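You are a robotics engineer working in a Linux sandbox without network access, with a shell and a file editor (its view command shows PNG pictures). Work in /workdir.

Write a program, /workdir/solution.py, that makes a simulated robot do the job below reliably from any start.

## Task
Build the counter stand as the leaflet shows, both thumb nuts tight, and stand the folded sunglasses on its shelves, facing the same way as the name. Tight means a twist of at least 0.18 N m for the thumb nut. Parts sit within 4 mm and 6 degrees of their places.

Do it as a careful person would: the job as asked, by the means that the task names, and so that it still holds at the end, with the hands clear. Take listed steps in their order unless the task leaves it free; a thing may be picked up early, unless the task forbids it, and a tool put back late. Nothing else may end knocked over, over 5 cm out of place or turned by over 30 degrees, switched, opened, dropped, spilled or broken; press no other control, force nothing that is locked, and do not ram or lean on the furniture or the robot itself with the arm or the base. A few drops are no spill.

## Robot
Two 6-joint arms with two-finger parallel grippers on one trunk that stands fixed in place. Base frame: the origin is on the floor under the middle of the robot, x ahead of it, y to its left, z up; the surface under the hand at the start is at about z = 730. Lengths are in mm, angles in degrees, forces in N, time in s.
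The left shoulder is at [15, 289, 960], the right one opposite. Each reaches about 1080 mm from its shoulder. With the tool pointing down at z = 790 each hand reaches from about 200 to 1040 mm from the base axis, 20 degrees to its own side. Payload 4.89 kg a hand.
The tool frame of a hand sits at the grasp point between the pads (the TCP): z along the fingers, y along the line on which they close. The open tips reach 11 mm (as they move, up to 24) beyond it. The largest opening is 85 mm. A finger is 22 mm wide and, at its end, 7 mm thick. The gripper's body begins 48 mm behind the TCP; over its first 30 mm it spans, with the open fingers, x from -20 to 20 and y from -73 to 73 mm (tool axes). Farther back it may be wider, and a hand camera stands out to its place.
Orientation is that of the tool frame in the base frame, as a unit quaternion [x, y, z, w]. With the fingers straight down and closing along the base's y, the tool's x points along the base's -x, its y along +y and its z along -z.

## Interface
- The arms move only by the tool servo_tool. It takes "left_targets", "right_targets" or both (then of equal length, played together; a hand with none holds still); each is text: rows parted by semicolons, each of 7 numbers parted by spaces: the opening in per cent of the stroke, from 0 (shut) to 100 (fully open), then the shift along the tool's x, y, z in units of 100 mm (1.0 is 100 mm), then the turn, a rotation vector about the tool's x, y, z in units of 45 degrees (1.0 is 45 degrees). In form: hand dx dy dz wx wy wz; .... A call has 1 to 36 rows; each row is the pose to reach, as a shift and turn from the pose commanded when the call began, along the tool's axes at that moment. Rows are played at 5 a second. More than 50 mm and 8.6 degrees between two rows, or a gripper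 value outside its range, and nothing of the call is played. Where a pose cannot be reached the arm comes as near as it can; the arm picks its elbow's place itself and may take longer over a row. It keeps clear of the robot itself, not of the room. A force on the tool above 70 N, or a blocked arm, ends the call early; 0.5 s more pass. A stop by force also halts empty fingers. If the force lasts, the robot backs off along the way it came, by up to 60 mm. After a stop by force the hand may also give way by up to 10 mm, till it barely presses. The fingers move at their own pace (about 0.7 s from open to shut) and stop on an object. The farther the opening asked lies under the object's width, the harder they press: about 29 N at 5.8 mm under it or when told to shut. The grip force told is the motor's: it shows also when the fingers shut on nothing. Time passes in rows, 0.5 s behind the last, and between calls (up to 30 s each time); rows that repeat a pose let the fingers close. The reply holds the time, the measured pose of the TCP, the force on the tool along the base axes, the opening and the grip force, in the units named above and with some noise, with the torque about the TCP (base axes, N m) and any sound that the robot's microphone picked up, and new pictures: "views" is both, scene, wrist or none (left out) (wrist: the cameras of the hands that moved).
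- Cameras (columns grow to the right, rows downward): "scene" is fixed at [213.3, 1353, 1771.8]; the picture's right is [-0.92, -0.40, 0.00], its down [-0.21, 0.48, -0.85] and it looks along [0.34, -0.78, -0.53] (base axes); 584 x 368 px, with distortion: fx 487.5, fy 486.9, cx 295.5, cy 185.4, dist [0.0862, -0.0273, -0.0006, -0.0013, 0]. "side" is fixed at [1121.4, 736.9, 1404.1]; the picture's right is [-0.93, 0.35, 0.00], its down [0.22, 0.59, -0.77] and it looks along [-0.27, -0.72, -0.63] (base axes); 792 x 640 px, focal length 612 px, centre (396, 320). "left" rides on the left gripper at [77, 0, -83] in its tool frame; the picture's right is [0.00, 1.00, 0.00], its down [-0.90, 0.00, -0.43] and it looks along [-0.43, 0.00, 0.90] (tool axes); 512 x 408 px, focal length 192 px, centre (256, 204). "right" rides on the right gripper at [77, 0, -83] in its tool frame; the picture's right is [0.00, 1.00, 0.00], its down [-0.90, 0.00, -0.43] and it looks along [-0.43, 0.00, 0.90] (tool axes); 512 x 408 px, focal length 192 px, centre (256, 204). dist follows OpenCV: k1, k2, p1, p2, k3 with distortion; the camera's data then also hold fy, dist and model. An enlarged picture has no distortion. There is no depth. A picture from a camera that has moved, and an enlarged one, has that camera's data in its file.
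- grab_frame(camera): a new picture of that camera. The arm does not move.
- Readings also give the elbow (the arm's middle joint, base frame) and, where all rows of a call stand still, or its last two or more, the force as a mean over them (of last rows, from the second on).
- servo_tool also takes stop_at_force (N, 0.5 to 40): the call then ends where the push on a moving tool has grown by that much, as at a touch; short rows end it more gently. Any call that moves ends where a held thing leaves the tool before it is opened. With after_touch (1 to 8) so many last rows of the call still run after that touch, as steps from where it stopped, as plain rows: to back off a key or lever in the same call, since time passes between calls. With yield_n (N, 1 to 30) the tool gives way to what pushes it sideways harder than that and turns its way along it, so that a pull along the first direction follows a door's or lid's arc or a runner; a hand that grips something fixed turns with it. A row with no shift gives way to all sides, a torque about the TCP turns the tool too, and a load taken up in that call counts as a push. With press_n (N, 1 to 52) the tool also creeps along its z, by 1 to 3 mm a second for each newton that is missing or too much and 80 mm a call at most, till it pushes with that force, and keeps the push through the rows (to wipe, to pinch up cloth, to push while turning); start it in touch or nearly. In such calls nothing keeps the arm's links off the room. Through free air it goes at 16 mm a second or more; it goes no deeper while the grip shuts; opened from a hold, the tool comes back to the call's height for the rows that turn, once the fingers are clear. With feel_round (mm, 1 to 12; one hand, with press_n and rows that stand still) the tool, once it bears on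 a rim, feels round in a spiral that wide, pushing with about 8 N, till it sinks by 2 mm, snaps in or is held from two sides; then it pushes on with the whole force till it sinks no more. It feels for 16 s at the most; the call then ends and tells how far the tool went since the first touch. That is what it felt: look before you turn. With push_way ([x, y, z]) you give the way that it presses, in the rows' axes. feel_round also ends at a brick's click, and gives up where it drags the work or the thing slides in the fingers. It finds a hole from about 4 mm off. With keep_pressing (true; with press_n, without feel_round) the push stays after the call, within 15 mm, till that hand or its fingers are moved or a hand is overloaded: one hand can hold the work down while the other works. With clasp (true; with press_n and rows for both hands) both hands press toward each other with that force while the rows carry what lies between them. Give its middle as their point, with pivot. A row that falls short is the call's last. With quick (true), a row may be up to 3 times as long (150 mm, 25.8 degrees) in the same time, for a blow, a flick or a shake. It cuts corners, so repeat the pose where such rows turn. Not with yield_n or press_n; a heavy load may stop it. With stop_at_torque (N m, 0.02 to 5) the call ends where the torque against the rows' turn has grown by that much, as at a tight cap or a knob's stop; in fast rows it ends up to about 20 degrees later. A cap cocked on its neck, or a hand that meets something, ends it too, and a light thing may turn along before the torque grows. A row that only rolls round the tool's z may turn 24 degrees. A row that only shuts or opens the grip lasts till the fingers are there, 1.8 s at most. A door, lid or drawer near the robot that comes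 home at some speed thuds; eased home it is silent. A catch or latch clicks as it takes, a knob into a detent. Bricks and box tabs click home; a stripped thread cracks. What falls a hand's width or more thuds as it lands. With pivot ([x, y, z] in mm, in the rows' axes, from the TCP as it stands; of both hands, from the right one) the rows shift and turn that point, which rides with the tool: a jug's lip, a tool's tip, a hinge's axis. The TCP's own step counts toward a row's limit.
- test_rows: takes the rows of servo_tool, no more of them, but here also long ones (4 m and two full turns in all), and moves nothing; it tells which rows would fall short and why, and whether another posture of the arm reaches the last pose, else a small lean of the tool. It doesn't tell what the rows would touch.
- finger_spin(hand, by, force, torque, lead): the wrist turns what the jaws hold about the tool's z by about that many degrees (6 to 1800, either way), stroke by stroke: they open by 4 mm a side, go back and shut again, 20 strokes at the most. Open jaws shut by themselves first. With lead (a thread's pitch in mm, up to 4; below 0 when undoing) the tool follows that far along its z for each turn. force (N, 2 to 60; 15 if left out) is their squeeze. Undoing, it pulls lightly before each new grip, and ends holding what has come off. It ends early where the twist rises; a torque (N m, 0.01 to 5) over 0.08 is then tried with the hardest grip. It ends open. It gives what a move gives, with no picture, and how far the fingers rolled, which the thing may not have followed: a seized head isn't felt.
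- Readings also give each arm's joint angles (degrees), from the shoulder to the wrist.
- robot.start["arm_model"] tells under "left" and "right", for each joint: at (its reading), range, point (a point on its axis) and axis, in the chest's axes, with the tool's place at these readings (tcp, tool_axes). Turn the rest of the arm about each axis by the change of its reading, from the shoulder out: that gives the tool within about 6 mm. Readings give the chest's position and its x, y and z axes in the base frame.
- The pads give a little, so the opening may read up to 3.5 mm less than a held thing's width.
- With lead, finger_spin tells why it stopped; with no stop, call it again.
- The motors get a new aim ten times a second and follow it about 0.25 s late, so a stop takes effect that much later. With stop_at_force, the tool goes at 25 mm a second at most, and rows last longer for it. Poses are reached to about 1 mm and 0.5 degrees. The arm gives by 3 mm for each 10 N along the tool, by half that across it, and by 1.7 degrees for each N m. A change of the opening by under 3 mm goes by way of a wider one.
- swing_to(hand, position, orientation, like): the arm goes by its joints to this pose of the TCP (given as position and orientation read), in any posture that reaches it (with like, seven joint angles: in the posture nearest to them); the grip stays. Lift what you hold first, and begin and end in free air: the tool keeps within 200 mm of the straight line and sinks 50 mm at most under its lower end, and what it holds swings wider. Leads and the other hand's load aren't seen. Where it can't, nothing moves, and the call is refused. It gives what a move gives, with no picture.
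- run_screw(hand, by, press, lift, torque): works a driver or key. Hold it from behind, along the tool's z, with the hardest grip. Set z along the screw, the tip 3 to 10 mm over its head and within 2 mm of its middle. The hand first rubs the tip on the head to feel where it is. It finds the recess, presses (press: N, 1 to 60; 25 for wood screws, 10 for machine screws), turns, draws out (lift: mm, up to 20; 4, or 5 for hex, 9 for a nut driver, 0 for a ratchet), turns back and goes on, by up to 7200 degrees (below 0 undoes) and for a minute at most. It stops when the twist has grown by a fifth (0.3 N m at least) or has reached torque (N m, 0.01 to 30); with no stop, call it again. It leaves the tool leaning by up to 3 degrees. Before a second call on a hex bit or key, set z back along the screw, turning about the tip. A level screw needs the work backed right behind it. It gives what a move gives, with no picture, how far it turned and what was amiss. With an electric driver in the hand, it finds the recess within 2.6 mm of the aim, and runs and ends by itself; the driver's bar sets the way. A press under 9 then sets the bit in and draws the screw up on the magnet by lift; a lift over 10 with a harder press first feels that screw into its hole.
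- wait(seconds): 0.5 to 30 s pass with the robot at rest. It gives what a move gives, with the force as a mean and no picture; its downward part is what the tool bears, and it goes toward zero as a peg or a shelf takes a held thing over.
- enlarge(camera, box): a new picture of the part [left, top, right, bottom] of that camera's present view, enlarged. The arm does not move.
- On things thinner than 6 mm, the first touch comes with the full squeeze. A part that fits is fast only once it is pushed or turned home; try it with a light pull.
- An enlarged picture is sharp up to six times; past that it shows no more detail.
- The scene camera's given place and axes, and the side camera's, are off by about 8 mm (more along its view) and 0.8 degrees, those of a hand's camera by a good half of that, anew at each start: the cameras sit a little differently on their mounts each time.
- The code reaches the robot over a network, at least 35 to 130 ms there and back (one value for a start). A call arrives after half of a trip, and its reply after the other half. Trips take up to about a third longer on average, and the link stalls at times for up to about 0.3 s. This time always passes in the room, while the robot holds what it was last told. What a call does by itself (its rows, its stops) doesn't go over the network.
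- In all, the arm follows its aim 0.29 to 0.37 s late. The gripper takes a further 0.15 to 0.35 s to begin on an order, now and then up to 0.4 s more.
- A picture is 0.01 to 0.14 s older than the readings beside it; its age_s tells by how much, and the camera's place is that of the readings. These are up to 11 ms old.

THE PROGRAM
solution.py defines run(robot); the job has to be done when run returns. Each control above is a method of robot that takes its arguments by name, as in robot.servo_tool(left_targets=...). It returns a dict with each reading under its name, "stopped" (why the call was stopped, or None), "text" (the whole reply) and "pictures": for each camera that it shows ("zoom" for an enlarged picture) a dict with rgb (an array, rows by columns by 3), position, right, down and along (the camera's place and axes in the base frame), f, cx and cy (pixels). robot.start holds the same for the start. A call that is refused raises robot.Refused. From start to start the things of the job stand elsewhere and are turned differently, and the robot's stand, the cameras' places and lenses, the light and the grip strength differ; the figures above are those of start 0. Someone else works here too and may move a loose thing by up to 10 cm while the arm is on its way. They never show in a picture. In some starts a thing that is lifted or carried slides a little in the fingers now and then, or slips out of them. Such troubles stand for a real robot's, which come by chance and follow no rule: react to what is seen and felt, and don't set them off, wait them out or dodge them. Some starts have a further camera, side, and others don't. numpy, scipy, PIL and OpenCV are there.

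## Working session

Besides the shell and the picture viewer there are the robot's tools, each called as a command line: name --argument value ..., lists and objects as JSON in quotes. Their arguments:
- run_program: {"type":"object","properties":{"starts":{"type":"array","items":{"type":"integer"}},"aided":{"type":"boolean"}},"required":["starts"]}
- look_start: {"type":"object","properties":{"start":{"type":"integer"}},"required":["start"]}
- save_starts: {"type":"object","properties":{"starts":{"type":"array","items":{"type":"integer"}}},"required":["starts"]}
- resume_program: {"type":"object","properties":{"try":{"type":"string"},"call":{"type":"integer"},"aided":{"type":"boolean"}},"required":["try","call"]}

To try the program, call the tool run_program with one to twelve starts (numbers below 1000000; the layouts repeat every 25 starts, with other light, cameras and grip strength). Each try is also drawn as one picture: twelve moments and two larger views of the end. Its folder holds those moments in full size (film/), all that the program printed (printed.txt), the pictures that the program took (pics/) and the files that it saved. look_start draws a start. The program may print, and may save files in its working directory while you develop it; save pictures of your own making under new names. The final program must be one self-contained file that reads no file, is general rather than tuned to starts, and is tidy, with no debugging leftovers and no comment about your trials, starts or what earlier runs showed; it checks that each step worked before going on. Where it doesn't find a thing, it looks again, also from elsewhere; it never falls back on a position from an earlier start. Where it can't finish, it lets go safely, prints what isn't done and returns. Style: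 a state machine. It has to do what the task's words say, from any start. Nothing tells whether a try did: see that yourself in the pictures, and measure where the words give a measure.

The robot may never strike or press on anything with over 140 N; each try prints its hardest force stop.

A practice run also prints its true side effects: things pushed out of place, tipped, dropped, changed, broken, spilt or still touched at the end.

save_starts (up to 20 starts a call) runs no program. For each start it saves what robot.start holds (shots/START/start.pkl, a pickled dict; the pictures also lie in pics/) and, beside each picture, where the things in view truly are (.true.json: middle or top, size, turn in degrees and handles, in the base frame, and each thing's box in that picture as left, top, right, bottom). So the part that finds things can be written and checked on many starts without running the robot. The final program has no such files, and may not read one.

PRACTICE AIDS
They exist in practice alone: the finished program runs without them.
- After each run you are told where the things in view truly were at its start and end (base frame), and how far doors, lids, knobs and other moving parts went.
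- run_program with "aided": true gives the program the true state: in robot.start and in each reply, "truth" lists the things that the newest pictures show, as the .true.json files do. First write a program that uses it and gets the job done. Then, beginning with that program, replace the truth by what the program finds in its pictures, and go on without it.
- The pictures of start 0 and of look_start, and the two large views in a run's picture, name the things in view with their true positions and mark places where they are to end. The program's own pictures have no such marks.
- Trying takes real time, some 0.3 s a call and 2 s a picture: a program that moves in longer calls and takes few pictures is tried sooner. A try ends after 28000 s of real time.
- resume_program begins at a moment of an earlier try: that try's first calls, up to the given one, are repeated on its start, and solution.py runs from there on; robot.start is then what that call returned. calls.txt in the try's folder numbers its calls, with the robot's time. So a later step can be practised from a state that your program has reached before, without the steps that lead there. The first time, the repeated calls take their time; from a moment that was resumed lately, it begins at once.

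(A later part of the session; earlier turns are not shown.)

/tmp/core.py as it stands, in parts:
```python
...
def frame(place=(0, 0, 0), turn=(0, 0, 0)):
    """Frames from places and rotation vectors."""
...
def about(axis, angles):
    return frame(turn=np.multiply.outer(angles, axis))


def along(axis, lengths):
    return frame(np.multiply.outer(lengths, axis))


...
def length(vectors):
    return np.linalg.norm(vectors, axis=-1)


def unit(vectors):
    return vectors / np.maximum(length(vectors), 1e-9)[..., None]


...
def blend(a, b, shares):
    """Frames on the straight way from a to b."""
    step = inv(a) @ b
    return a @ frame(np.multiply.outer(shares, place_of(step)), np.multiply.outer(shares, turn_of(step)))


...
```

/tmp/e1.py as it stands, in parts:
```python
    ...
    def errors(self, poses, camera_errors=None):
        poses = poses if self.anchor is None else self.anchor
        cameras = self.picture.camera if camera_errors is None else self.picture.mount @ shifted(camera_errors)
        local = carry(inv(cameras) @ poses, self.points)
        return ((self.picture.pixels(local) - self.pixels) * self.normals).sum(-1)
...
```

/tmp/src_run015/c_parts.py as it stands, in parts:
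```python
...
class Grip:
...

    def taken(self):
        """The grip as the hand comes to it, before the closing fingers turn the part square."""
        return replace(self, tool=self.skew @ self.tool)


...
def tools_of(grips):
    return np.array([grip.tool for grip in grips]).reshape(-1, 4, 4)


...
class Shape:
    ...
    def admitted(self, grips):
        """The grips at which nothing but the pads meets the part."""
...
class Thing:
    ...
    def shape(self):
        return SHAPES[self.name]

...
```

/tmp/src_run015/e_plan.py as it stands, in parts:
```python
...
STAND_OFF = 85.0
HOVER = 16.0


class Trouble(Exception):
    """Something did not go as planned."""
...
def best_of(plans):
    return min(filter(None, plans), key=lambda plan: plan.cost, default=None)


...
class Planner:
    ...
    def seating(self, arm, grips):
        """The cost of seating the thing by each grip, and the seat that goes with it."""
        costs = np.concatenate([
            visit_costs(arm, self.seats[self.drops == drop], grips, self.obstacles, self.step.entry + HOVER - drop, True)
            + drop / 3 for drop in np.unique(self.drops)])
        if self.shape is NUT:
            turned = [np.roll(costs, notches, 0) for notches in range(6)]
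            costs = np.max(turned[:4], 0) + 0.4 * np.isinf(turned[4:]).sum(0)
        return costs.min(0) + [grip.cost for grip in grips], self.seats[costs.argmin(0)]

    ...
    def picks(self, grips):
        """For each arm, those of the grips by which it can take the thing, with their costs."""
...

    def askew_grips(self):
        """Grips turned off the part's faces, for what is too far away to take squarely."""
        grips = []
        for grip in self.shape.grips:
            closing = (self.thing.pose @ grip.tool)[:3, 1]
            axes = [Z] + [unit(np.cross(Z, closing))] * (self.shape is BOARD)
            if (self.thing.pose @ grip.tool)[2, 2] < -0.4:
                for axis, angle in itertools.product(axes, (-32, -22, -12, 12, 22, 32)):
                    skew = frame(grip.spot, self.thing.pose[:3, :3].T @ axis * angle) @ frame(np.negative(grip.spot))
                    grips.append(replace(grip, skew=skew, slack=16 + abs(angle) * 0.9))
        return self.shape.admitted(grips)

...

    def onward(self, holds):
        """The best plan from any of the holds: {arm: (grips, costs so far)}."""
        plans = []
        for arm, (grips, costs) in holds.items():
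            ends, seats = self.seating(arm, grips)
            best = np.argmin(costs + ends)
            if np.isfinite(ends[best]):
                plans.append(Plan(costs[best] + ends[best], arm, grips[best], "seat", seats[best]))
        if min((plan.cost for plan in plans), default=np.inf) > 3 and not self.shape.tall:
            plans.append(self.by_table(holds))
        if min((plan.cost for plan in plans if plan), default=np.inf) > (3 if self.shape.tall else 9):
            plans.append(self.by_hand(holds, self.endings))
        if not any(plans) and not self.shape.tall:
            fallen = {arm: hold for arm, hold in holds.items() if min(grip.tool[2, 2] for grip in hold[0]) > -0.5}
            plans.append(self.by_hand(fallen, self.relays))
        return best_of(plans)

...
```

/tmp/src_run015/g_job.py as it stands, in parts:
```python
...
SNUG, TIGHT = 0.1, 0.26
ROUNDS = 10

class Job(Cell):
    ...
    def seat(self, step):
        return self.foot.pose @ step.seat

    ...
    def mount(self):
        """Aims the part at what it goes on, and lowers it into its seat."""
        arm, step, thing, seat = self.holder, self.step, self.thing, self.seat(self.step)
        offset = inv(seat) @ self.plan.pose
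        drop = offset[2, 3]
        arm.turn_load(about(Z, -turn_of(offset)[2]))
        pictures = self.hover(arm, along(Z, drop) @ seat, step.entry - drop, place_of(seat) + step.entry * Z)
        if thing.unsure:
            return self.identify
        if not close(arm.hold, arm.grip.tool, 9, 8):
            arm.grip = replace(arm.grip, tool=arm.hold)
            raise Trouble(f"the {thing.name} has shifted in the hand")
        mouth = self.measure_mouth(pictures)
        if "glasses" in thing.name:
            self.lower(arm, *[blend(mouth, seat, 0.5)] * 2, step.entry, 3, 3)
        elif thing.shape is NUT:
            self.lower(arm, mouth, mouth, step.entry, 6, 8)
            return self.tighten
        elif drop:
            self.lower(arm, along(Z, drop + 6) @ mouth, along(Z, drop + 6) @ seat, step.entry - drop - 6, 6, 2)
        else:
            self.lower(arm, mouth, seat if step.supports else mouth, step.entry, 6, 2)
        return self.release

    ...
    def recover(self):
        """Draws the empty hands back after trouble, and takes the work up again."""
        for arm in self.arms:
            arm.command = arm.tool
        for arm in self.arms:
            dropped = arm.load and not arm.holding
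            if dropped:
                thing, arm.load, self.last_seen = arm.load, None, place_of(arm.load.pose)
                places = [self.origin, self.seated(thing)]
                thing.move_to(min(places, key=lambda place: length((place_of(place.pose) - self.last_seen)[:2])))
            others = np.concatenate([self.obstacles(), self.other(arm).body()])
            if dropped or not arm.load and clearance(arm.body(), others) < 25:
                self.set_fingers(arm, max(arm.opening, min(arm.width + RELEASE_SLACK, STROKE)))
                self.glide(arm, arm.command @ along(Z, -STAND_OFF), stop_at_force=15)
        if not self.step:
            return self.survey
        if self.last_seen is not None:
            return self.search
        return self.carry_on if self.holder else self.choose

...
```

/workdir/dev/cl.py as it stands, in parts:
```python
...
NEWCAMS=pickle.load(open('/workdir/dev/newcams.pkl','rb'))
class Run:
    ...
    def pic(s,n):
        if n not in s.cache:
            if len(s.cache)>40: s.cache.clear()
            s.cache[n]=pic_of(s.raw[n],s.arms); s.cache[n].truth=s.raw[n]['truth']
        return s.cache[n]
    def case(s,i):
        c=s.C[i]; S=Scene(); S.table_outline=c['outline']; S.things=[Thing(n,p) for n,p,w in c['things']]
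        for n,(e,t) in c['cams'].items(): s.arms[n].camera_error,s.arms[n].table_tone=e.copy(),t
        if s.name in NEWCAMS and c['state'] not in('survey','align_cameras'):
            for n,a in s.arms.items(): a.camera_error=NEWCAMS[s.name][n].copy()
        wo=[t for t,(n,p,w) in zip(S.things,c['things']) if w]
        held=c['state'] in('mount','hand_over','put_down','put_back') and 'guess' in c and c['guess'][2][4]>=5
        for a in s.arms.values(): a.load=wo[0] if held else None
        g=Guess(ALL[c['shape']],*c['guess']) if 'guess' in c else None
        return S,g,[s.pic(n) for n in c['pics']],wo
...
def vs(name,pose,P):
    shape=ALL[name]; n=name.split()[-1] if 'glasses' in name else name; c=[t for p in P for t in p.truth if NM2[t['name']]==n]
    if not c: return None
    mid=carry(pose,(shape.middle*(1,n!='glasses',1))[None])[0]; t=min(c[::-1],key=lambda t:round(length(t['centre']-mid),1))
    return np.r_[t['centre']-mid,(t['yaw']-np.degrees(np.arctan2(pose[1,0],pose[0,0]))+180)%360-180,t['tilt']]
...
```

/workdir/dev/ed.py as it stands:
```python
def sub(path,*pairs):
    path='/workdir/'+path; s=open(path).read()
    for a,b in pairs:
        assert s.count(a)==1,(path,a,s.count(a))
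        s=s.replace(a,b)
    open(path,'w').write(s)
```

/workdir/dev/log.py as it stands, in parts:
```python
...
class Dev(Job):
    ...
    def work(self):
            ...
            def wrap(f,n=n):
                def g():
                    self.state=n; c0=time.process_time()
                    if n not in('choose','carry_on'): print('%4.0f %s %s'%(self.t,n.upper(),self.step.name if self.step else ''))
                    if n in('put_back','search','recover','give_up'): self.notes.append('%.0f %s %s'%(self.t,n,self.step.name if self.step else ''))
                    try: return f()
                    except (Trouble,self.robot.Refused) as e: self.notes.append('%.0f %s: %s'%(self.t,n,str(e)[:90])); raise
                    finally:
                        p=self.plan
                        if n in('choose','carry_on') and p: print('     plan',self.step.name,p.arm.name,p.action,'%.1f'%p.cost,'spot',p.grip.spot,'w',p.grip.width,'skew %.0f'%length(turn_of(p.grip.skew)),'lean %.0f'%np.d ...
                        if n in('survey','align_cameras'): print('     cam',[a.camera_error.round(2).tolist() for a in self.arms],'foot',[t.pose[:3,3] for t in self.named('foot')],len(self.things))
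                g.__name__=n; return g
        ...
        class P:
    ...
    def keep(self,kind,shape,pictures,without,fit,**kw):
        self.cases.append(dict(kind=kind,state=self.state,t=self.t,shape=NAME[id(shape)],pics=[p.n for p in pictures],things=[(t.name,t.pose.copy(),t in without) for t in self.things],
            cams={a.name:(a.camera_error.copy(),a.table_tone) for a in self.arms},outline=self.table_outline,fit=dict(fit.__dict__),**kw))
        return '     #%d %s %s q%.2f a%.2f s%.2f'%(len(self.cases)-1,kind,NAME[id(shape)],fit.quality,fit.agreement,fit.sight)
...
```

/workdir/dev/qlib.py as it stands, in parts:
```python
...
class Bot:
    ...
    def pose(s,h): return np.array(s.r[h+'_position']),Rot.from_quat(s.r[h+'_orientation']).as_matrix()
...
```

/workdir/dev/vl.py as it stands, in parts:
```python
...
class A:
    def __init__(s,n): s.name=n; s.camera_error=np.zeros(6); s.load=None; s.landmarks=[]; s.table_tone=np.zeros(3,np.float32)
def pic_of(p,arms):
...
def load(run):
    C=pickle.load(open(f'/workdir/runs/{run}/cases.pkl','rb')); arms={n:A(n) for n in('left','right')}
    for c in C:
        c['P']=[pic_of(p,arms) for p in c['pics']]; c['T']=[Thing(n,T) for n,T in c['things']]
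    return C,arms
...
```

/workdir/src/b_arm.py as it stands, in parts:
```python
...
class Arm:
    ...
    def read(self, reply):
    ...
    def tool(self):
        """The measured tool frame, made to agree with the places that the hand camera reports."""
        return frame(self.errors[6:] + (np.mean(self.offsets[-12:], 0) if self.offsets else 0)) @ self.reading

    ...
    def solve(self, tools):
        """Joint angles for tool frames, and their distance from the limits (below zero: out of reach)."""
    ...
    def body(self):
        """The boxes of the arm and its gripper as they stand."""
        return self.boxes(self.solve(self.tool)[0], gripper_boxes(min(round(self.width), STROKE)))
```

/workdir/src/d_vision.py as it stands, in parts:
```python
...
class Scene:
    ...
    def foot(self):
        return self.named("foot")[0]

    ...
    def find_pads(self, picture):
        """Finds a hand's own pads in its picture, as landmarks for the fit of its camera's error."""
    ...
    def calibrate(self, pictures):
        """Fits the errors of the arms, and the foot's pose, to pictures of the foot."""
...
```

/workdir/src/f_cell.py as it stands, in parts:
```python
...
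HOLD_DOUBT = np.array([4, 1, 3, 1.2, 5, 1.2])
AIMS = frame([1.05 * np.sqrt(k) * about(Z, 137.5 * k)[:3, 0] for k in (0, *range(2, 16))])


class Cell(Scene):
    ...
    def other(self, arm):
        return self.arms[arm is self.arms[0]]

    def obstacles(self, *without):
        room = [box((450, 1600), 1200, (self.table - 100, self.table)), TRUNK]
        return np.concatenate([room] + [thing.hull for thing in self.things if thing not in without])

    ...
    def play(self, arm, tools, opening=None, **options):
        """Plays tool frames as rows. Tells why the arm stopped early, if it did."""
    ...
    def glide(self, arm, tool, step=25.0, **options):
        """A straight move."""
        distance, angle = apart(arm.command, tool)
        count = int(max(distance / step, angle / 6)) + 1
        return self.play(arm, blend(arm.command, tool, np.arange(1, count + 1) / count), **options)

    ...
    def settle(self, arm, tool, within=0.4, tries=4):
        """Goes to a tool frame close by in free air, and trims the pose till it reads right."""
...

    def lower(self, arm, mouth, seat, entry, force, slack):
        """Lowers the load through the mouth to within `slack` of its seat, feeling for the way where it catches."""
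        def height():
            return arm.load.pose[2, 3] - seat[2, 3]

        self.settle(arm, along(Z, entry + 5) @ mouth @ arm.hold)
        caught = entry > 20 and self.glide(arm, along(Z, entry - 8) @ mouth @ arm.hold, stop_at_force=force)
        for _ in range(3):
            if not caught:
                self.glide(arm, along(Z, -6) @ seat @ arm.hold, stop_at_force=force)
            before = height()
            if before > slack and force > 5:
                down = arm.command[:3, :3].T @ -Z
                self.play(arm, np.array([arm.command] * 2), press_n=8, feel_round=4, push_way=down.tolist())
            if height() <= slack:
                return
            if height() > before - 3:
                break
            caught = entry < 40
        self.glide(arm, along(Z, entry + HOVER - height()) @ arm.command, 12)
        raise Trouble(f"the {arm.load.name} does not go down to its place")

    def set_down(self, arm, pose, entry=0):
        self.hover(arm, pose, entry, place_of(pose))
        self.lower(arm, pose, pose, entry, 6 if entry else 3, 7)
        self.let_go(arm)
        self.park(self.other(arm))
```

```bash
cd /workdir/dev; cat > e_tmp.py <<'E'
from ed import sub
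s=open('/workdir/src/f_cell.py').read()
old=s[s.index('    def lower(self'):s.index('    def set_down(self')]
sub('src/f_cell.py',
('''AIMS = frame([1.05 * np.sqrt(k) * about(Z, 137.5 * k)[:3, 0] for k in (0, *range(2, 16))])
''','''HONEYCOMB = frame(sorted(((1.7 * i + 0.85 * j, 1.47 * j, 0) for i, j in itertools.product(range(-2, 3), repeat=2)
                          if abs(i + j) < 3), key=length))
'''),
(old,'''    def lower(self, arm, mouth, seat, entry, slack, force):
        """Lowers the load along the mouth's axis, and on to its seat. Tells whether it came within `slack` of that."""
        def height():
            return arm.load.pose[2, 3] - seat[2, 3]

        self.settle(arm, along(Z, entry + 4) @ mouth @ arm.hold)
        stopped = self.glide(arm, along(Z, max(entry - 16, -7)) @ mouth @ arm.hold, 2, stop_at_force=force)
        if not stopped and entry > 9:
            self.glide(arm, along(Z, -7) @ seat @ arm.hold, 4, stop_at_force=force)
        before = np.inf
        while slack < height() < before - 3:
            before, down = height(), arm.command[:3, :3].T @ -Z
            self.play(arm, np.array([arm.command] * 6), press_n=force + 3, push_way=down.tolist())
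        if height() <= slack:
            return True
        self.glide(arm, along(Z, entry + 5 - height()) @ arm.command, 12)
        return False

    def insert(self, arm, mouth, seat, entry, slack):
        """Lowers the load into its seat. Where it catches on the rim, it is lifted and tried a little aside."""
        if not any(self.lower(arm, aside @ mouth, seat, entry, slack, 5) for aside in HONEYCOMB):
            raise Trouble(f"the {arm.load.name} does not go into its place")

    def lay(self, arm, pose, slack):
        """Lowers the load till it stands on what is under it."""
        if not self.lower(arm, pose, pose, 6, slack, 2.5):
            raise Trouble(f"the {arm.load.name} does not go down to its place")

'''),
('''        self.lower(arm, pose, pose, entry, 6 if entry else 3, 7)
''','''        if entry:
            self.insert(arm, pose, pose, entry, 7)
        else:
            self.lay(arm, pose, 7)
'''))
sub('src/g_job.py',
('ROUNDS = 10','ROUNDS = 24'),
('''            self.lower(arm, *[blend(mouth, seat, 0.5)] * 2, step.entry, 3, 3)''','''            self.lay(arm, blend(mouth, seat, 0.5), 3)'''),
('self.lower(arm, mouth, mouth, step.entry, 6, 8)','self.insert(arm, mouth, mouth, step.entry, 8)'),
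('self.lower(arm, along(Z, drop + 6) @ mouth, along(Z, drop + 6) @ seat, step.entry - drop - 6, 6, 2)','self.insert(arm, along(Z, drop + 7) @ mouth, along(Z, drop + 7) @ seat, step.entry - drop - 7, 2)'),
('self.lower(arm, mouth, seat if step.supports else mouth, step.entry, 6, 2)','self.insert(arm, mouth, seat if step.supports else mouth, step.entry, 2.5)'),
('''            arm.grip = replace(arm.grip, tool=arm.hold)
            raise Trouble(f"the {thing.name} has shifted''','''            raise Trouble(f"the {thing.name} has shifted'''),
('''            others = np.concatenate([self.obstacles(), self.other(arm).body()])
''','''            elif arm.load:
                arm.grip = replace(arm.grip, tool=arm.hold)
            others = np.concatenate([self.obstacles(), self.other(arm).body()])
'''))
s=open('/workdir/src/e_plan.py').read()
old=s[s.index('    def askew_grips(self'):s.index('    def onward(self')]
sub('src/e_plan.py',
('''            costs = np.max(turned[:4], 0) + 0.4 * np.isinf(turned[4:]).sum(0)''','''            costs = np.max(turned[:3], 0) + np.tensordot((1.5, 0.4, 0.4), np.isinf(turned[3:]), 1)'''),
(old,'''    def askew(self, grips):
        """The grips turned off the part's faces, for what is too far away to take squarely."""
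        thing, turned = self.thing, []
        swings, tilts = SKEWS.get(thing.name, SKEWS["other"] if not thing.carrier else ((), ()))
        for grip in grips:
            closing, pivot = (thing.pose @ grip.tool)[:3, 1], 12 * Z if thing.carrier else np.array(grip.spot)
            turns = [angle * Z for angle in swings] + [angle * unit(np.cross(Z, closing)) for angle in tilts]
            for turn in turns + [-turn for turn in turns]:
                skew = frame(pivot, turn @ thing.pose[:3, :3]) @ frame(-pivot)
                turned.append(replace(grip, skew=skew, slack=16 + length(turn) * (4 if thing.carrier else 0.9)))
        return turned

    def grip_sets(self):
        """The usual grips, then ever more strained ones."""
        yield self.shape.grips
        steep = [grip for grip in self.shape.grips if (self.thing.pose @ grip.tool)[2, 2] < -0.4]
        leaned = [grip.leaned(angle) for grip in steep for angle in (-5, 5)]
        for grips in (leaned + self.askew(steep), self.askew(leaned)):
            reached = np.max([arm.solve(self.thing.pose @ tools_of([grip.taken() for grip in grips]))[1]
                              for arm in self.cell.arms], 0) > 0
            yield self.shape.admitted(list(itertools.compress(grips, reached)))

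    def from_table(self):
        plan = None
        for grips, enough in zip(self.grip_sets(), (6, np.inf, np.inf)):
            plan = best_of([plan, self.onward(self.picks(grips))])
            if plan and plan.cost < enough:
                break
        return plan

'''),
('''HOVER = 16.0
''','''HOVER = 16.0
SKEWS = {"board": ((12, 22, 32), (12, 22, 32)), "mirror": ((), (3, 6)), "other": ((12, 22, 32), ())}
'''))
sub('src/c_parts.py',
('''    def taken(self):''','''    def leaned(self, angle):
        """The grip turned about the line on which it closes."""
        return replace(self, tool=frame(self.spot, self.tool[:3, 1] * angle) @ frame(np.negative(self.spot)) @ self.tool)

    def taken(self):'''))
sub('dev/log.py',("[a.camera_error.round(2).tolist() for a in self.arms]","[a.errors.round(2).tolist() for a in self.arms]"),("(a.camera_error.copy(),a.table_tone)","(a.errors.copy(),a.table_tone)"))
sub('dev/vl.py',("s.camera_error=np.zeros(6)","s.errors=np.zeros(9)"))
sub('dev/cl.py',("s.arms[n].camera_error,s.arms[n].table_tone=e.copy(),t","s.arms[n].errors,s.arms[n].table_tone=np.r_[e,0,0,0][:9],t"),("a.camera_error=NEWCAMS[s.name][n].copy()","a.errors=np.r_[NEWCAMS[s.name][n],0,0,0][:9]"))
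E
python e_tmp.py; rm e_tmp.py; time python t6.py | grep -v ends | cut -c1-120; cat cal2.py; cat bench.py
```

```text
import 2.4
  left picks 0 []
  right picks 0 []
  plan ('seat', np.float64(2.8591188678131183))
  left picks 0 []
  right picks 314 [('spot (0, 0, 15) lean -0', np.float64(0.0)), ('spot (0, 0, 15) lean -0', np.float64(0.0)), ('spot (0
  plan ('seat', np.float64(3.9399967171066237))
14 2 shelf [ 798.08 -384.14  730.  ] -107.0 foot [836. -34. 730.] 80.00000000000001
  left picks 0 []
  right picks 100 [('spot (0, 0, 14) lean -0', np.float64(0.0)), ('spot (-36, -36, 8) lean -0', np.float64(0.0)), ('spot
  plan ('seat', np.float64(0.3213351875819416))
14 2 shelf [1039.19  -45.5   730.  ] -59.99999999999999 foot [836. -34. 730.] 80.00000000000001
  left picks 0 []
  right picks 0 []
  plan ('put down', np.float64(3.097527640386917))
14 3 shelf [1039.19  -45.5   730.  ] -59.99999999999999 foot [836. -34. 730.] 80.00000000000001
  left picks 0 []
  right picks 0 []
  plan ('put down', np.float64(3.3659177204646635))
18 8 mirror [961. 237. 736.] -98.00000000000001 foot [ 865. -101.  730.] -94.0
  left picks 0 []
  right picks 0 []
  plan ('hand over', np.float64(10.280649124063268))
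from cl import *
from scipy.optimize import least_squares
def truth_matches(R,every=1):
    # matches of things that rest flat, seeded by the logged fits, to be explained by the true poses
    M=[]
    for i,c in enumerate(R.C):
        if c['kind']!='measure' or c['shape'] not in('foot','shelf','board','nut') or c['fit']['quality']<.8 or c['fit']['agreement']<.5: continue
        if c['shape']!='foot' and abs(c['fit']['pose'][2,3]-730)>3: continue
        S,g,P,wo=R.case(i); e=vs(c['shape'],c['fit']['pose'],P)
        if e is None or e[4]>0 or length(e[:3])>12: continue
        pose=c['fit']['pose']; mid=carry(pose,g.shape.middle[None])[0]
        yaw=0 if c['shape']=='nut' else (e[3]+90)%180-90
        T=frame(mid+e[:3],(0,0,yaw))@frame(-mid)@pose; T[2,3]=730
        for p in P:
            f=g.polish([p],S.solids(*wo),np.zeros(6)) if 0 else None
            m=g.matches(p,pose,1.5,S.solids(*wo))
            if m and (m.weights*m.found).sum()>8: M.append((i,c,m,T))
    return M
if __name__=='__main__':
  for run in sys.argv[1:]:
    R=Run(run); M=truth_matches(R); R.case(len(R.C)-1)
    for n,a in R.arms.items():
        L=[x for x in M if x[2].picture.arm is a]
        def res(v): return np.concatenate([m.errors(T,v)*np.sqrt(m.weights*m.found/max(1,(m.weights*m.found).sum()/40)) for i,c,m,T in L])
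        r=least_squares(res,a.camera_error,loss='soft_l1'); print(run,n,len(L),'used',a.camera_error,'true-fit',r.x,'rms',np.sqrt(np.mean(res(a.camera_error)**2)).round(2),np.sqrt(np.mean(r.fun**2)).round(2))
        out=[]
        for i,c,m,T in L:
            q=least_squares(lambda s:m.errors(frame((*s,0))@T,r.x)*np.sqrt(m.weights*m.found),[0,0],loss='soft_l1')
            out.append('%s%d:%.1f,%.1f'%(c['shape'][0],i,*q.x))
        print('   ',' '.join(out))
from cl import *
import multiprocessing as mp
def one(run):
    R=Run(run); out=[]
    for i,c in enumerate(R.C):
        if c['kind']!='measure' or c['state'] in('survey','align_cameras') or c['shape']=='stud': continue
        if not eval(FILT): continue
        S,g,P,wo=R.case(i); f=S.measure(g,P,*wo); o=c['fit']
        e,e0=vs(c['shape'],f.pose,P),vs(c['shape'],o['pose'],P)
        if e is None: continue
        out.append((run[-7:],i,c['state'],c['shape'],length(e[:3]),length(e0[:3]),f.quality,f.agreement,f.sight,o['quality'],o['agreement'],e,np.degrees(np.arccos(min(1,f.pose[2,2]))),g.doubt[0]))
    return out
FILT=sys.argv[2] if len(sys.argv)>2 else 'True'
if __name__=='__main__':
    import glob
    runs=sorted(os.path.basename(os.path.dirname(p)) for pat in sys.argv[1].split(',') for p in glob.glob('/workdir/runs/'+pat+'/cases.pkl'))
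    O=sum(mp.Pool(2).map(one,runs,1),[])
    thr=float(sys.argv[3]) if len(sys.argv)>3 else 2
    for o in O:
        if o[4]>thr or o[7]<.2: print('%s #%d %-9s %-14s err %.1f (was %.1f) q%.2f a%.2f s%.2f (was q%.2f a%.2f) %s tilt %.0f doubt %.0f'%o)
    print(len(O),'median',np.median([o[4] for o in O]),np.median([o[5] for o in O]),'>2:',sum(o[4]>2 for o in O),sum(o[5]>2 for o in O))
real	0m13.336s
user	0m13.283s
sys	0m0.259s
```

```bash
cd /workdir/dev; cat > cal4.py <<'E'
from cl import *
import multiprocessing as mp
def one(run):
    R=Run(run); i=[i for i,c in enumerate(R.C) if c['kind']=='calibrate' and c['state']=='align_cameras'][0]; S,g,P,wo=R.case(i)
    for a in R.arms.values(): a.errors=np.zeros(9)
    for n in(0,1): S.find_pads(R.pic(n))
    S.calibrate(P[:16]); ok=S.calibrate(P)
    print(run,ok,*[a.errors.round(2) for a in R.arms.values()],vs('foot',S.foot.pose,P)[:4],flush=True)
    return run,{n:a.errors for n,a in R.arms.items()}
if __name__=='__main__':
    NEWCAMS.update(mp.Pool(2).map(one,['015_start%d'%s for s in(8,4,11,1,15,9,5,16)],1)); pickle.dump(NEWCAMS,open('newcams.pkl','wb'))
E
time python cal4.py; time python bench.py '015_start8,015_start4,015_start11,015_start1,015_start15,015_start9' "c['state'] in('take','mount') and c['fit']['agreement']>.1" 2.5 | cut -c1-170
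```

```text
import 1.7
015_start8 True [-1.18  3.44  3.02 -0.14 -0.01  0.22 -0.03 -0.62 -0.27] [ 0.68 -5.83  7.21 -0.27  0.09 -0.02  0.03  0.62  0.26] [ 0.55  0.09 -0.24 -0.07]
015_start4 True [-0.71  1.75 -4.06  0.75  0.03  0.1  -0.26  0.54 -0.45] [ -1.94   0.6  -13.89  -0.01   0.07   0.16   0.26  -0.54   0.43] [-0.56 -0.16 -0.3  -0.04]
015_start11 True [ 0.56 -0.65  0.15  0.21  0.43  0.24  0.57  0.31 -0.41] [-2.2  -4.73  0.95  0.11  0.03  0.37 -0.57 -0.31  0.4 ] [-0.13  0.31 -0.16  0.31]
015_start1 True [ -0.8   -6.71 -11.15   0.25   0.05  -0.08  -0.63  -0.43  -0.11] [-3.64  0.56 -6.87 -0.49  0.18 -0.4   0.63  0.43  0.1 ] [ 0.18 -0.44 -0.07 -0.33]
015_start9 True [ 1.46 -4.65  4.24  0.14  0.35 -0.    0.53  0.18 -0.48] [ 6.62  0.79 -0.32  0.39 -0.3   0.31 -0.53 -0.18  0.48] [ 0.28  0.5  -0.07  0.39]
015_start15 True [ 3.16  1.   -7.62  0.01  0.5  -0.08  0.36  0.28 -0.48] [-0.25 -3.08  9.18 -0.14 -0.29 -0.11 -0.37 -0.28  0.49] [ 0.06  0.29  0.02 -0.37]
015_start5 True [-2.61 -2.13  4.84 -0.53  0.5   0.27  0.42 -0.19 -0.11] [-3.31  3.41 -1.94 -0.58  0.36 -0.45 -0.42  0.19  0.1 ] [-0.44 -0.5  -0.22  0.16]
015_start16 True [ 1.14 -2.25  9.09 -0.13 -0.15  0.67 -0.03 -0.74 -0.34] [-2.61 -0.69 -3.13 -0.55 -0.15  0.07  0.03  0.74  0.32] [-0.13  0.87 -0.26  0.46]
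import 2.4
start15 #41 take      short post     err 0.5 (was 0.2) q0.97 a0.19 s0.69 (was q0.97 a0.19) [-0.03 -0.2   0.48 -0.46  0.  ] tilt 0 doubt 2
start15 #101 mount     mirror         err 2.9 (was 0.9) q0.82 a0.32 s1.60 (was q0.89 a0.32) [-2.17 -1.72 -0.7   0.32  0.  ] tilt 2 doubt 4
_start4 #55 take      shelf          err 5.6 (was 5.5) q0.76 a0.79 s0.83 (was q0.74 a0.75) [-5.55  1.06  0.    0.58  0.  ] tilt 0 doubt 2
264 median 0.7489319359231881 1.1596565861981996 >2: 3 30
real	1m6.473s
user	2m7.003s
sys	0m0.877s

real	1m50.503s
user	2m58.204s
sys	0m1.358s
```

```bash
cd /workdir/dev; python cl.py 015_start4 '[54,55,56]' 1.2 2 >/dev/null; grep -v '^\.$' ../runs/015_start4/printed.txt | grep -E "#(2[0-9]|1[0-9]) find shelf|find shelf" | cut -c1-150
```

```text
     #21 find shelf q0.56 a0.66 s4.38 at [ 963.7 -430.3  730. ] up [0. 0. 1.] | true [ 0.1 -1.6  0. ] yaw 0 tilt 0
     #22 find shelf q0.53 a0.70 s2.18 at [ 803.8 -366.6  730. ] up [0. 0. 1.] | true [ 0.  -0.8  0. ] yaw 1 tilt 0
```

View /tmp/m.png

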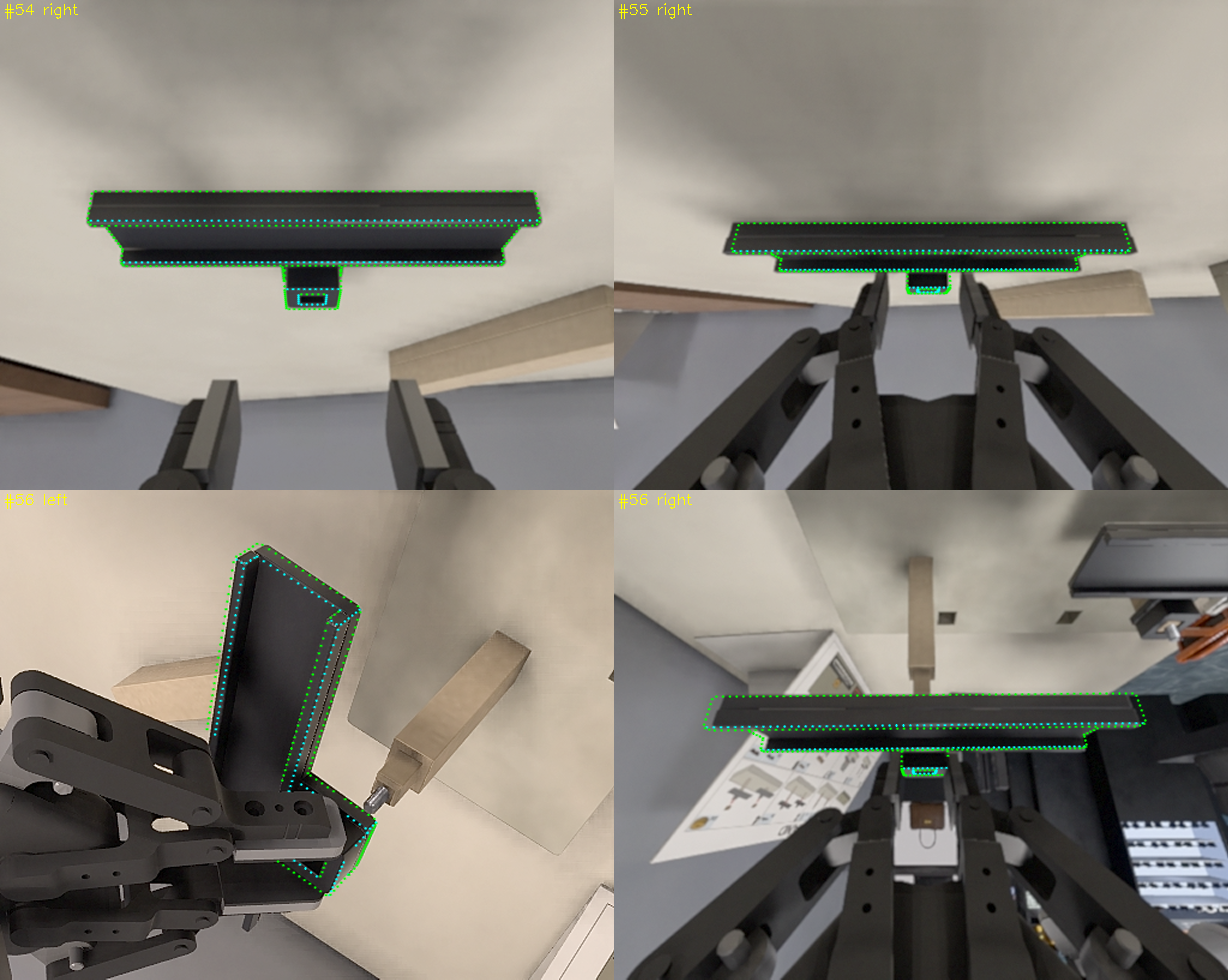

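```bash
cd /workdir; wc -l src/*.py; cat build.sh; cat src/a_geometry.py src/b_arm.py
```

```text
   153 src/a_geometry.py
   119 src/b_arm.py
   332 src/c_parts.py
   572 src/d_vision.py
   300 src/e_plan.py
   256 src/f_cell.py
   345 src/g_job.py
  2077 total
#!/bin/bash
# usage: build.sh [extra files appended] -> /workdir/solution.py
cd /workdir; cat src/[a-z]_*.py "$@" > solution.py
"""Builds the counter stand and stands the sunglasses on it.

Lengths are in mm, angles in degrees, forces in N. A frame is a 4 x 4 matrix; a box is the
matrix that maps the cube [-1, 1]^3 onto it. Leading array axes broadcast throughout.
"""
import copy
import functools
import itertools
from dataclasses import dataclass, field, replace

import cv2
import numpy as np
from scipy.spatial import ConvexHull
from scipy.spatial.transform import Rotation

# ---------------------------------------------------------------------------- geometry

X, Y, Z = np.eye(3)
CUBE = np.array(list(itertools.product((-1.0, 1.0), repeat=3)))
inv = np.linalg.inv


def frame(place=(0, 0, 0), turn=(0, 0, 0)):
    """Frames from places and rotation vectors."""
    place, turn = np.broadcast_arrays(np.asarray(place, float), np.asarray(turn, float))
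    axes = Rotation.from_rotvec(np.radians(turn).reshape(-1, 3)).as_matrix()
    out = np.zeros(place.shape[:-1] + (4, 4))
    out[..., :3, :3] = axes.reshape(place.shape[:-1] + (3, 3))
    out[..., :3, 3] = place
    out[..., 3, 3] = 1
    return out


def about(axis, angles):
    return frame(turn=np.multiply.outer(angles, axis))


def along(axis, lengths):
    return frame(np.multiply.outer(lengths, axis))


def frame_of_axes(place, x, y, z):
    out = frame(place)
    out[:3, :3] = Rotation.from_matrix(np.column_stack([x, y, z])).as_matrix()
    return out


def place_of(frames):
    return frames[..., :3, 3]


def turn_of(frames):
    vectors = Rotation.from_matrix(frames[..., :3, :3].reshape(-1, 3, 3)).as_rotvec()
    return np.degrees(vectors).reshape(frames.shape[:-2] + (3,))


def length(vectors):
    return np.linalg.norm(vectors, axis=-1)


def unit(vectors):
    return vectors / np.maximum(length(vectors), 1e-9)[..., None]


def apart(a, b):
    """Distance and angle between frames."""
    step = inv(a) @ b
    return length(place_of(step)), length(turn_of(step))


def close(a, b, distance, angle):
    return np.all(np.less(apart(a, b), (distance, angle)))


def blend(a, b, shares):
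    """Frames on the straight way from a to b."""
    step = inv(a) @ b
    return a @ frame(np.multiply.outer(shares, place_of(step)), np.multiply.outer(shares, turn_of(step)))


def carry(frames, points):
    """Points (n x 3) taken out of each of the frames."""
    return points @ np.swapaxes(frames[..., :3, :3], -1, -2) + frames[..., None, :3, 3]


def box(*spans):
    """A box from its span along each axis: (low, high), or half its size about zero."""
    low, high = np.array([s if np.ndim(s) else (-s, s) for s in spans], float).T
    out = np.diag([*(high - low) / 2, 1.0])
    out[:3, 3] = (low + high) / 2
    return out


def bar(start, end, half_width, half_thickness):
    """A box between two points (y, z), half_width wide along x."""
    dy, dz = np.subtract(end, start)
    lie = frame((0, *start), X * np.degrees(np.arctan2(dz, dy)))
    return lie @ box(half_width, (0, np.hypot(dy, dz)), half_thickness)


def clearance(groups, obstacles, enough=30.0):
    """The least gap between each group of boxes and the obstacles, at most `enough`."""
    shape, groups = groups.shape[:-3], groups.reshape((-1,) + groups.shape[-3:])
    least = np.full(len(groups), float(enough))
    if not len(groups) or not len(obstacles):
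        return least.reshape(shape)
    middle, extent = place_of(groups), np.abs(groups[..., :3, :3]).sum(-1) + enough
    for obstacle in obstacles:
        spread = np.abs(obstacle[:3, :3]).sum(-1)
        group, member = np.nonzero((np.abs(middle - obstacle[:3, 3]) < extent + spread).all(-1))
        if len(group):
            np.minimum.at(least, group, gap(groups[group, member], obstacle))
    return least.reshape(shape)


def gap(boxes, other):
    """The gaps between boxes and one other box, by separating axes (below zero: overlap)."""
    half = length(other[:3, :3].T)
    axes = other[:3, :3] / half
    offset = (place_of(boxes) - other[:3, 3]) @ axes
    edges = np.swapaxes(boxes[:, :3, :3], 1, 2) @ axes
    own = unit(edges)
    fixed = np.broadcast_to(np.eye(3), own.shape)
    normals = np.concatenate([own, fixed, unit(np.cross(own[:, :, None], fixed[:, None])).reshape(-1, 9, 3)], 1)
    gaps = (np.abs(normals @ offset[..., None])[..., 0] - np.abs(normals) @ half
            - np.abs(normals @ np.swapaxes(edges, 1, 2)).sum(-1))
    return np.where(length(normals) > 0.5, gaps, -np.inf).max(1)


def first_hit(starts, rays, boxes):
    """After how many of its own lengths each ray meets a box (inf: never)."""
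    nearest = np.full(np.broadcast_shapes(starts.shape, rays.shape)[:-1], np.inf)
    for inverse in inv(boxes):
        origin, way = carry(inverse, starts), rays @ inverse[:3, :3].T
        way = np.where(np.abs(way) < 1e-9, 1e-9, way)
        low, high = (-1 - origin) / way, (1 - origin) / way
        enter, leave = np.maximum(np.minimum(low, high).max(-1), 0), np.maximum(low, high).min(-1)
        nearest = np.where(enter < leave, np.minimum(nearest, enter), nearest)
    return nearest


def hidden(eyes, points, boxes, slack=0.8):
    """Whether boxes lie between each eye and the points, ending over `slack` short of them."""
    rays = eyes[..., None, :] - points
    return first_hit(points + slack * unit(rays), rays, boxes) < 1


def grown(boxes, margin):
    out = boxes.copy()
    out[..., :3, :3] *= 1 + margin / np.linalg.norm(boxes[..., :3, :3], axis=-2, keepdims=True)
    return out


# ---------------------------------------------------------------------------- the arms

UPPER_ARM, FOREARM, WRIST_OFFSET, WRIST_LINK, HAND_LENGTH = 425.0, 392.0, 134.0, 100.0, 242.0
JOINT_LOW = np.array([-120, -70, 12, -55, 18, -170])
JOINT_HIGH = np.array([120, 105, 155, 262, 162, 170])
STROKE = 85.0
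TABLE_HEIGHT = 730.0
CAMERA_MOUNT = frame_of_axes((77, 0, -83), Y, (-0.9027, 0, -0.4303), (-0.4303, 0, 0.9027))
TRUNK = box((-150, 150), 520, (0, 820))


def finger_reach(opening):
    """How far the finger tips stand beyond the TCP."""
    return np.sqrt(57.15 ** 2 - (opening / 2 - 5.5) ** 2) - 32.85


@functools.cache
def gripper_boxes(opening):
    """The gripper in the tool frame; the two pads come first."""
    y, tip = opening / 2, finger_reach(opening)
    knuckle = (57 + 0.07 * opening, -63 - 0.28 * opening)
    finger = np.array([box(11, (y, y + 7), (tip - 38, tip)),
                       bar((y + 7, tip - 24), (y + 24, tip - 51), 13, 5),
                       box(14, (y + 1, y + 30), (tip - 57, tip - 40)),
                       bar((y + 25, tip - 51), knuckle, 14, 7),
                       bar((13, -77), (y + 7, tip - 46), 20, 6)])
    fingers = np.stack([finger, about(Z, 180) @ finger], 1).reshape(-1, 4, 4)
    body = [box(20, 63, (-92, -62)), box(31, 36, (-80, -60)), box(38, 42, (-150, -78)),
            box((-56, -30), 18, (-124, -84)), box((37, 75), 8, (-130, -102)), CAMERA_MOUNT @ box(15, 15, (-30, -3))]
    return np.concatenate([fingers, body])


class Arm:
    """One arm: its kinematics, its readings and the pose that it was last told.

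    `load` is the thing in its hand, `grip` the grip meant for it and `hold` the tool's frame as seen in the thing's.
    `errors` are the shift and turn of its camera on the mount, and the shift of the hand from where it reads.
    """

    def __init__(self, name, start):
        self.name = name
        self.side = 1 if name == "left" else -1
        chest = np.round(start["chest position"])
        self.base = chest + start["arm_model"][name]["point"][0]
        self.errors = np.zeros(9)
        self.table_tone = np.zeros(3, np.float32)
        self.landmarks = []
        self.offsets = []
        self.load = self.grip = self.hold = None
        self.read(start)
        self.command = self.tool
        self.opening = STROKE

    def read(self, reply):
        def value(key):
            return np.array(reply[f"{self.name}_{key}"], float)

        self.reading = frame(value("position"), np.degrees(Rotation.from_quat(value("orientation")).as_rotvec()))
        self.joints = np.delete(value("joint angles"), 2)
        self.width, self.squeeze = float(value("gripper_width")), float(value("finger_force"))
        self.force, self.torque = value("force"), value("torque")

    @property
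    def holding(self):
        return self.width > 1.5 and self.squeeze > 2.5

    @property
    def tool(self):
        """The measured tool frame, made to agree with the places that the hand camera reports."""
        return frame(self.errors[6:] + (np.mean(self.offsets[-12:], 0) if self.offsets else 0)) @ self.reading

    def turn_load(self, turn):
        """Takes the load to be turned within its own outline."""
        self.hold, self.grip = inv(turn) @ self.hold, replace(self.grip, tool=inv(turn) @ self.grip.tool)

    def solve(self, tools):
        """Joint angles for tool frames, and their distance from the limits (below zero: out of reach)."""
        x, z = tools[..., :3, 0], tools[..., :3, 2]
        wrist = place_of(tools) - HAND_LENGTH * z - self.base
        radius = np.maximum(length(wrist[..., :2]), WRIST_OFFSET + 1)
        heading = np.arctan2(wrist[..., 1], wrist[..., 0]) + self.side * np.arcsin(WRIST_OFFSET / radius)
        ahead = np.stack([np.cos(heading), np.sin(heading), 0 * heading], -1)
        bend = np.arccos(np.clip(-self.side * (z * np.cross(Z, ahead)).sum(-1), -1, 1))
        pitch = np.arctan2(-z[..., 2], (z * ahead).sum(-1))
        link = np.sin(pitch)[..., None] * ahead + np.cos(pitch)[..., None] * Z
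        rest = wrist - WRIST_LINK * link
        out, up = (rest * ahead).sum(-1), rest[..., 2]
        cosine = (out ** 2 + up ** 2 - UPPER_ARM ** 2 - FOREARM ** 2) / (2 * UPPER_ARM * FOREARM)
        elbow = np.arccos(np.clip(cosine, -1, 1))
        shoulder = np.arctan2(out, up) - np.arctan2(FOREARM * np.sin(elbow), UPPER_ARM + FOREARM * np.cos(elbow))
        roll = np.arctan2(self.side * (np.cross(link, x) * z).sum(-1), -(link * x).sum(-1))
        joints = np.degrees(np.stack([-self.side * heading, shoulder, elbow,
                                      shoulder + elbow + np.pi / 2 - pitch, bend, roll], -1))
        return joints, np.minimum(joints - JOINT_LOW, JOINT_HIGH - joints).min(-1)

    def links(self, joints):
        """The tool frames for joint angles, and the boxes of the arm's links."""
        q, s = np.moveaxis(joints, -1, 0), self.side
        upper = frame(self.base) @ about(Z, -s * q[0]) @ about(Y, q[1])
        fore = upper @ along(Z, UPPER_ARM) @ about(Y, q[2])
        wrist = fore @ along(Z, FOREARM) @ about(Y, 90 - q[3])
        hand = wrist @ frame((0, -s * WRIST_OFFSET, WRIST_LINK)) @ about(Z, s * (q[4] - 90)) @ about(Y, 90)
        tools = hand @ about(Z, -s * q[5]) @ along(Z, HAND_LENGTH)
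        inward = along(Y, -s * WRIST_OFFSET)
        boxes = [upper @ inward @ box(62, 68, (-60, UPPER_ARM + 60)), fore @ box(62, 68, 62),
                 fore @ box(46, 52, (0, FOREARM + 46)), wrist @ box(46, 75, 46),
                 wrist @ inward @ box(44, 52, (-62, 60)), hand @ box(44, 44, (-62, 95))]
        return tools, np.stack(boxes, -3)

    def boxes(self, joints, hand_boxes):
        """The boxes of the arm's links and of what rides on its tool frame."""
        tools, links = self.links(joints)
        return np.concatenate([links, tools[..., None, :, :] @ hand_boxes], -3)

    def body(self):
        """The boxes of the arm and its gripper as they stand."""
        return self.boxes(self.solve(self.tool)[0], gripper_boxes(min(round(self.width), STROKE)))
```

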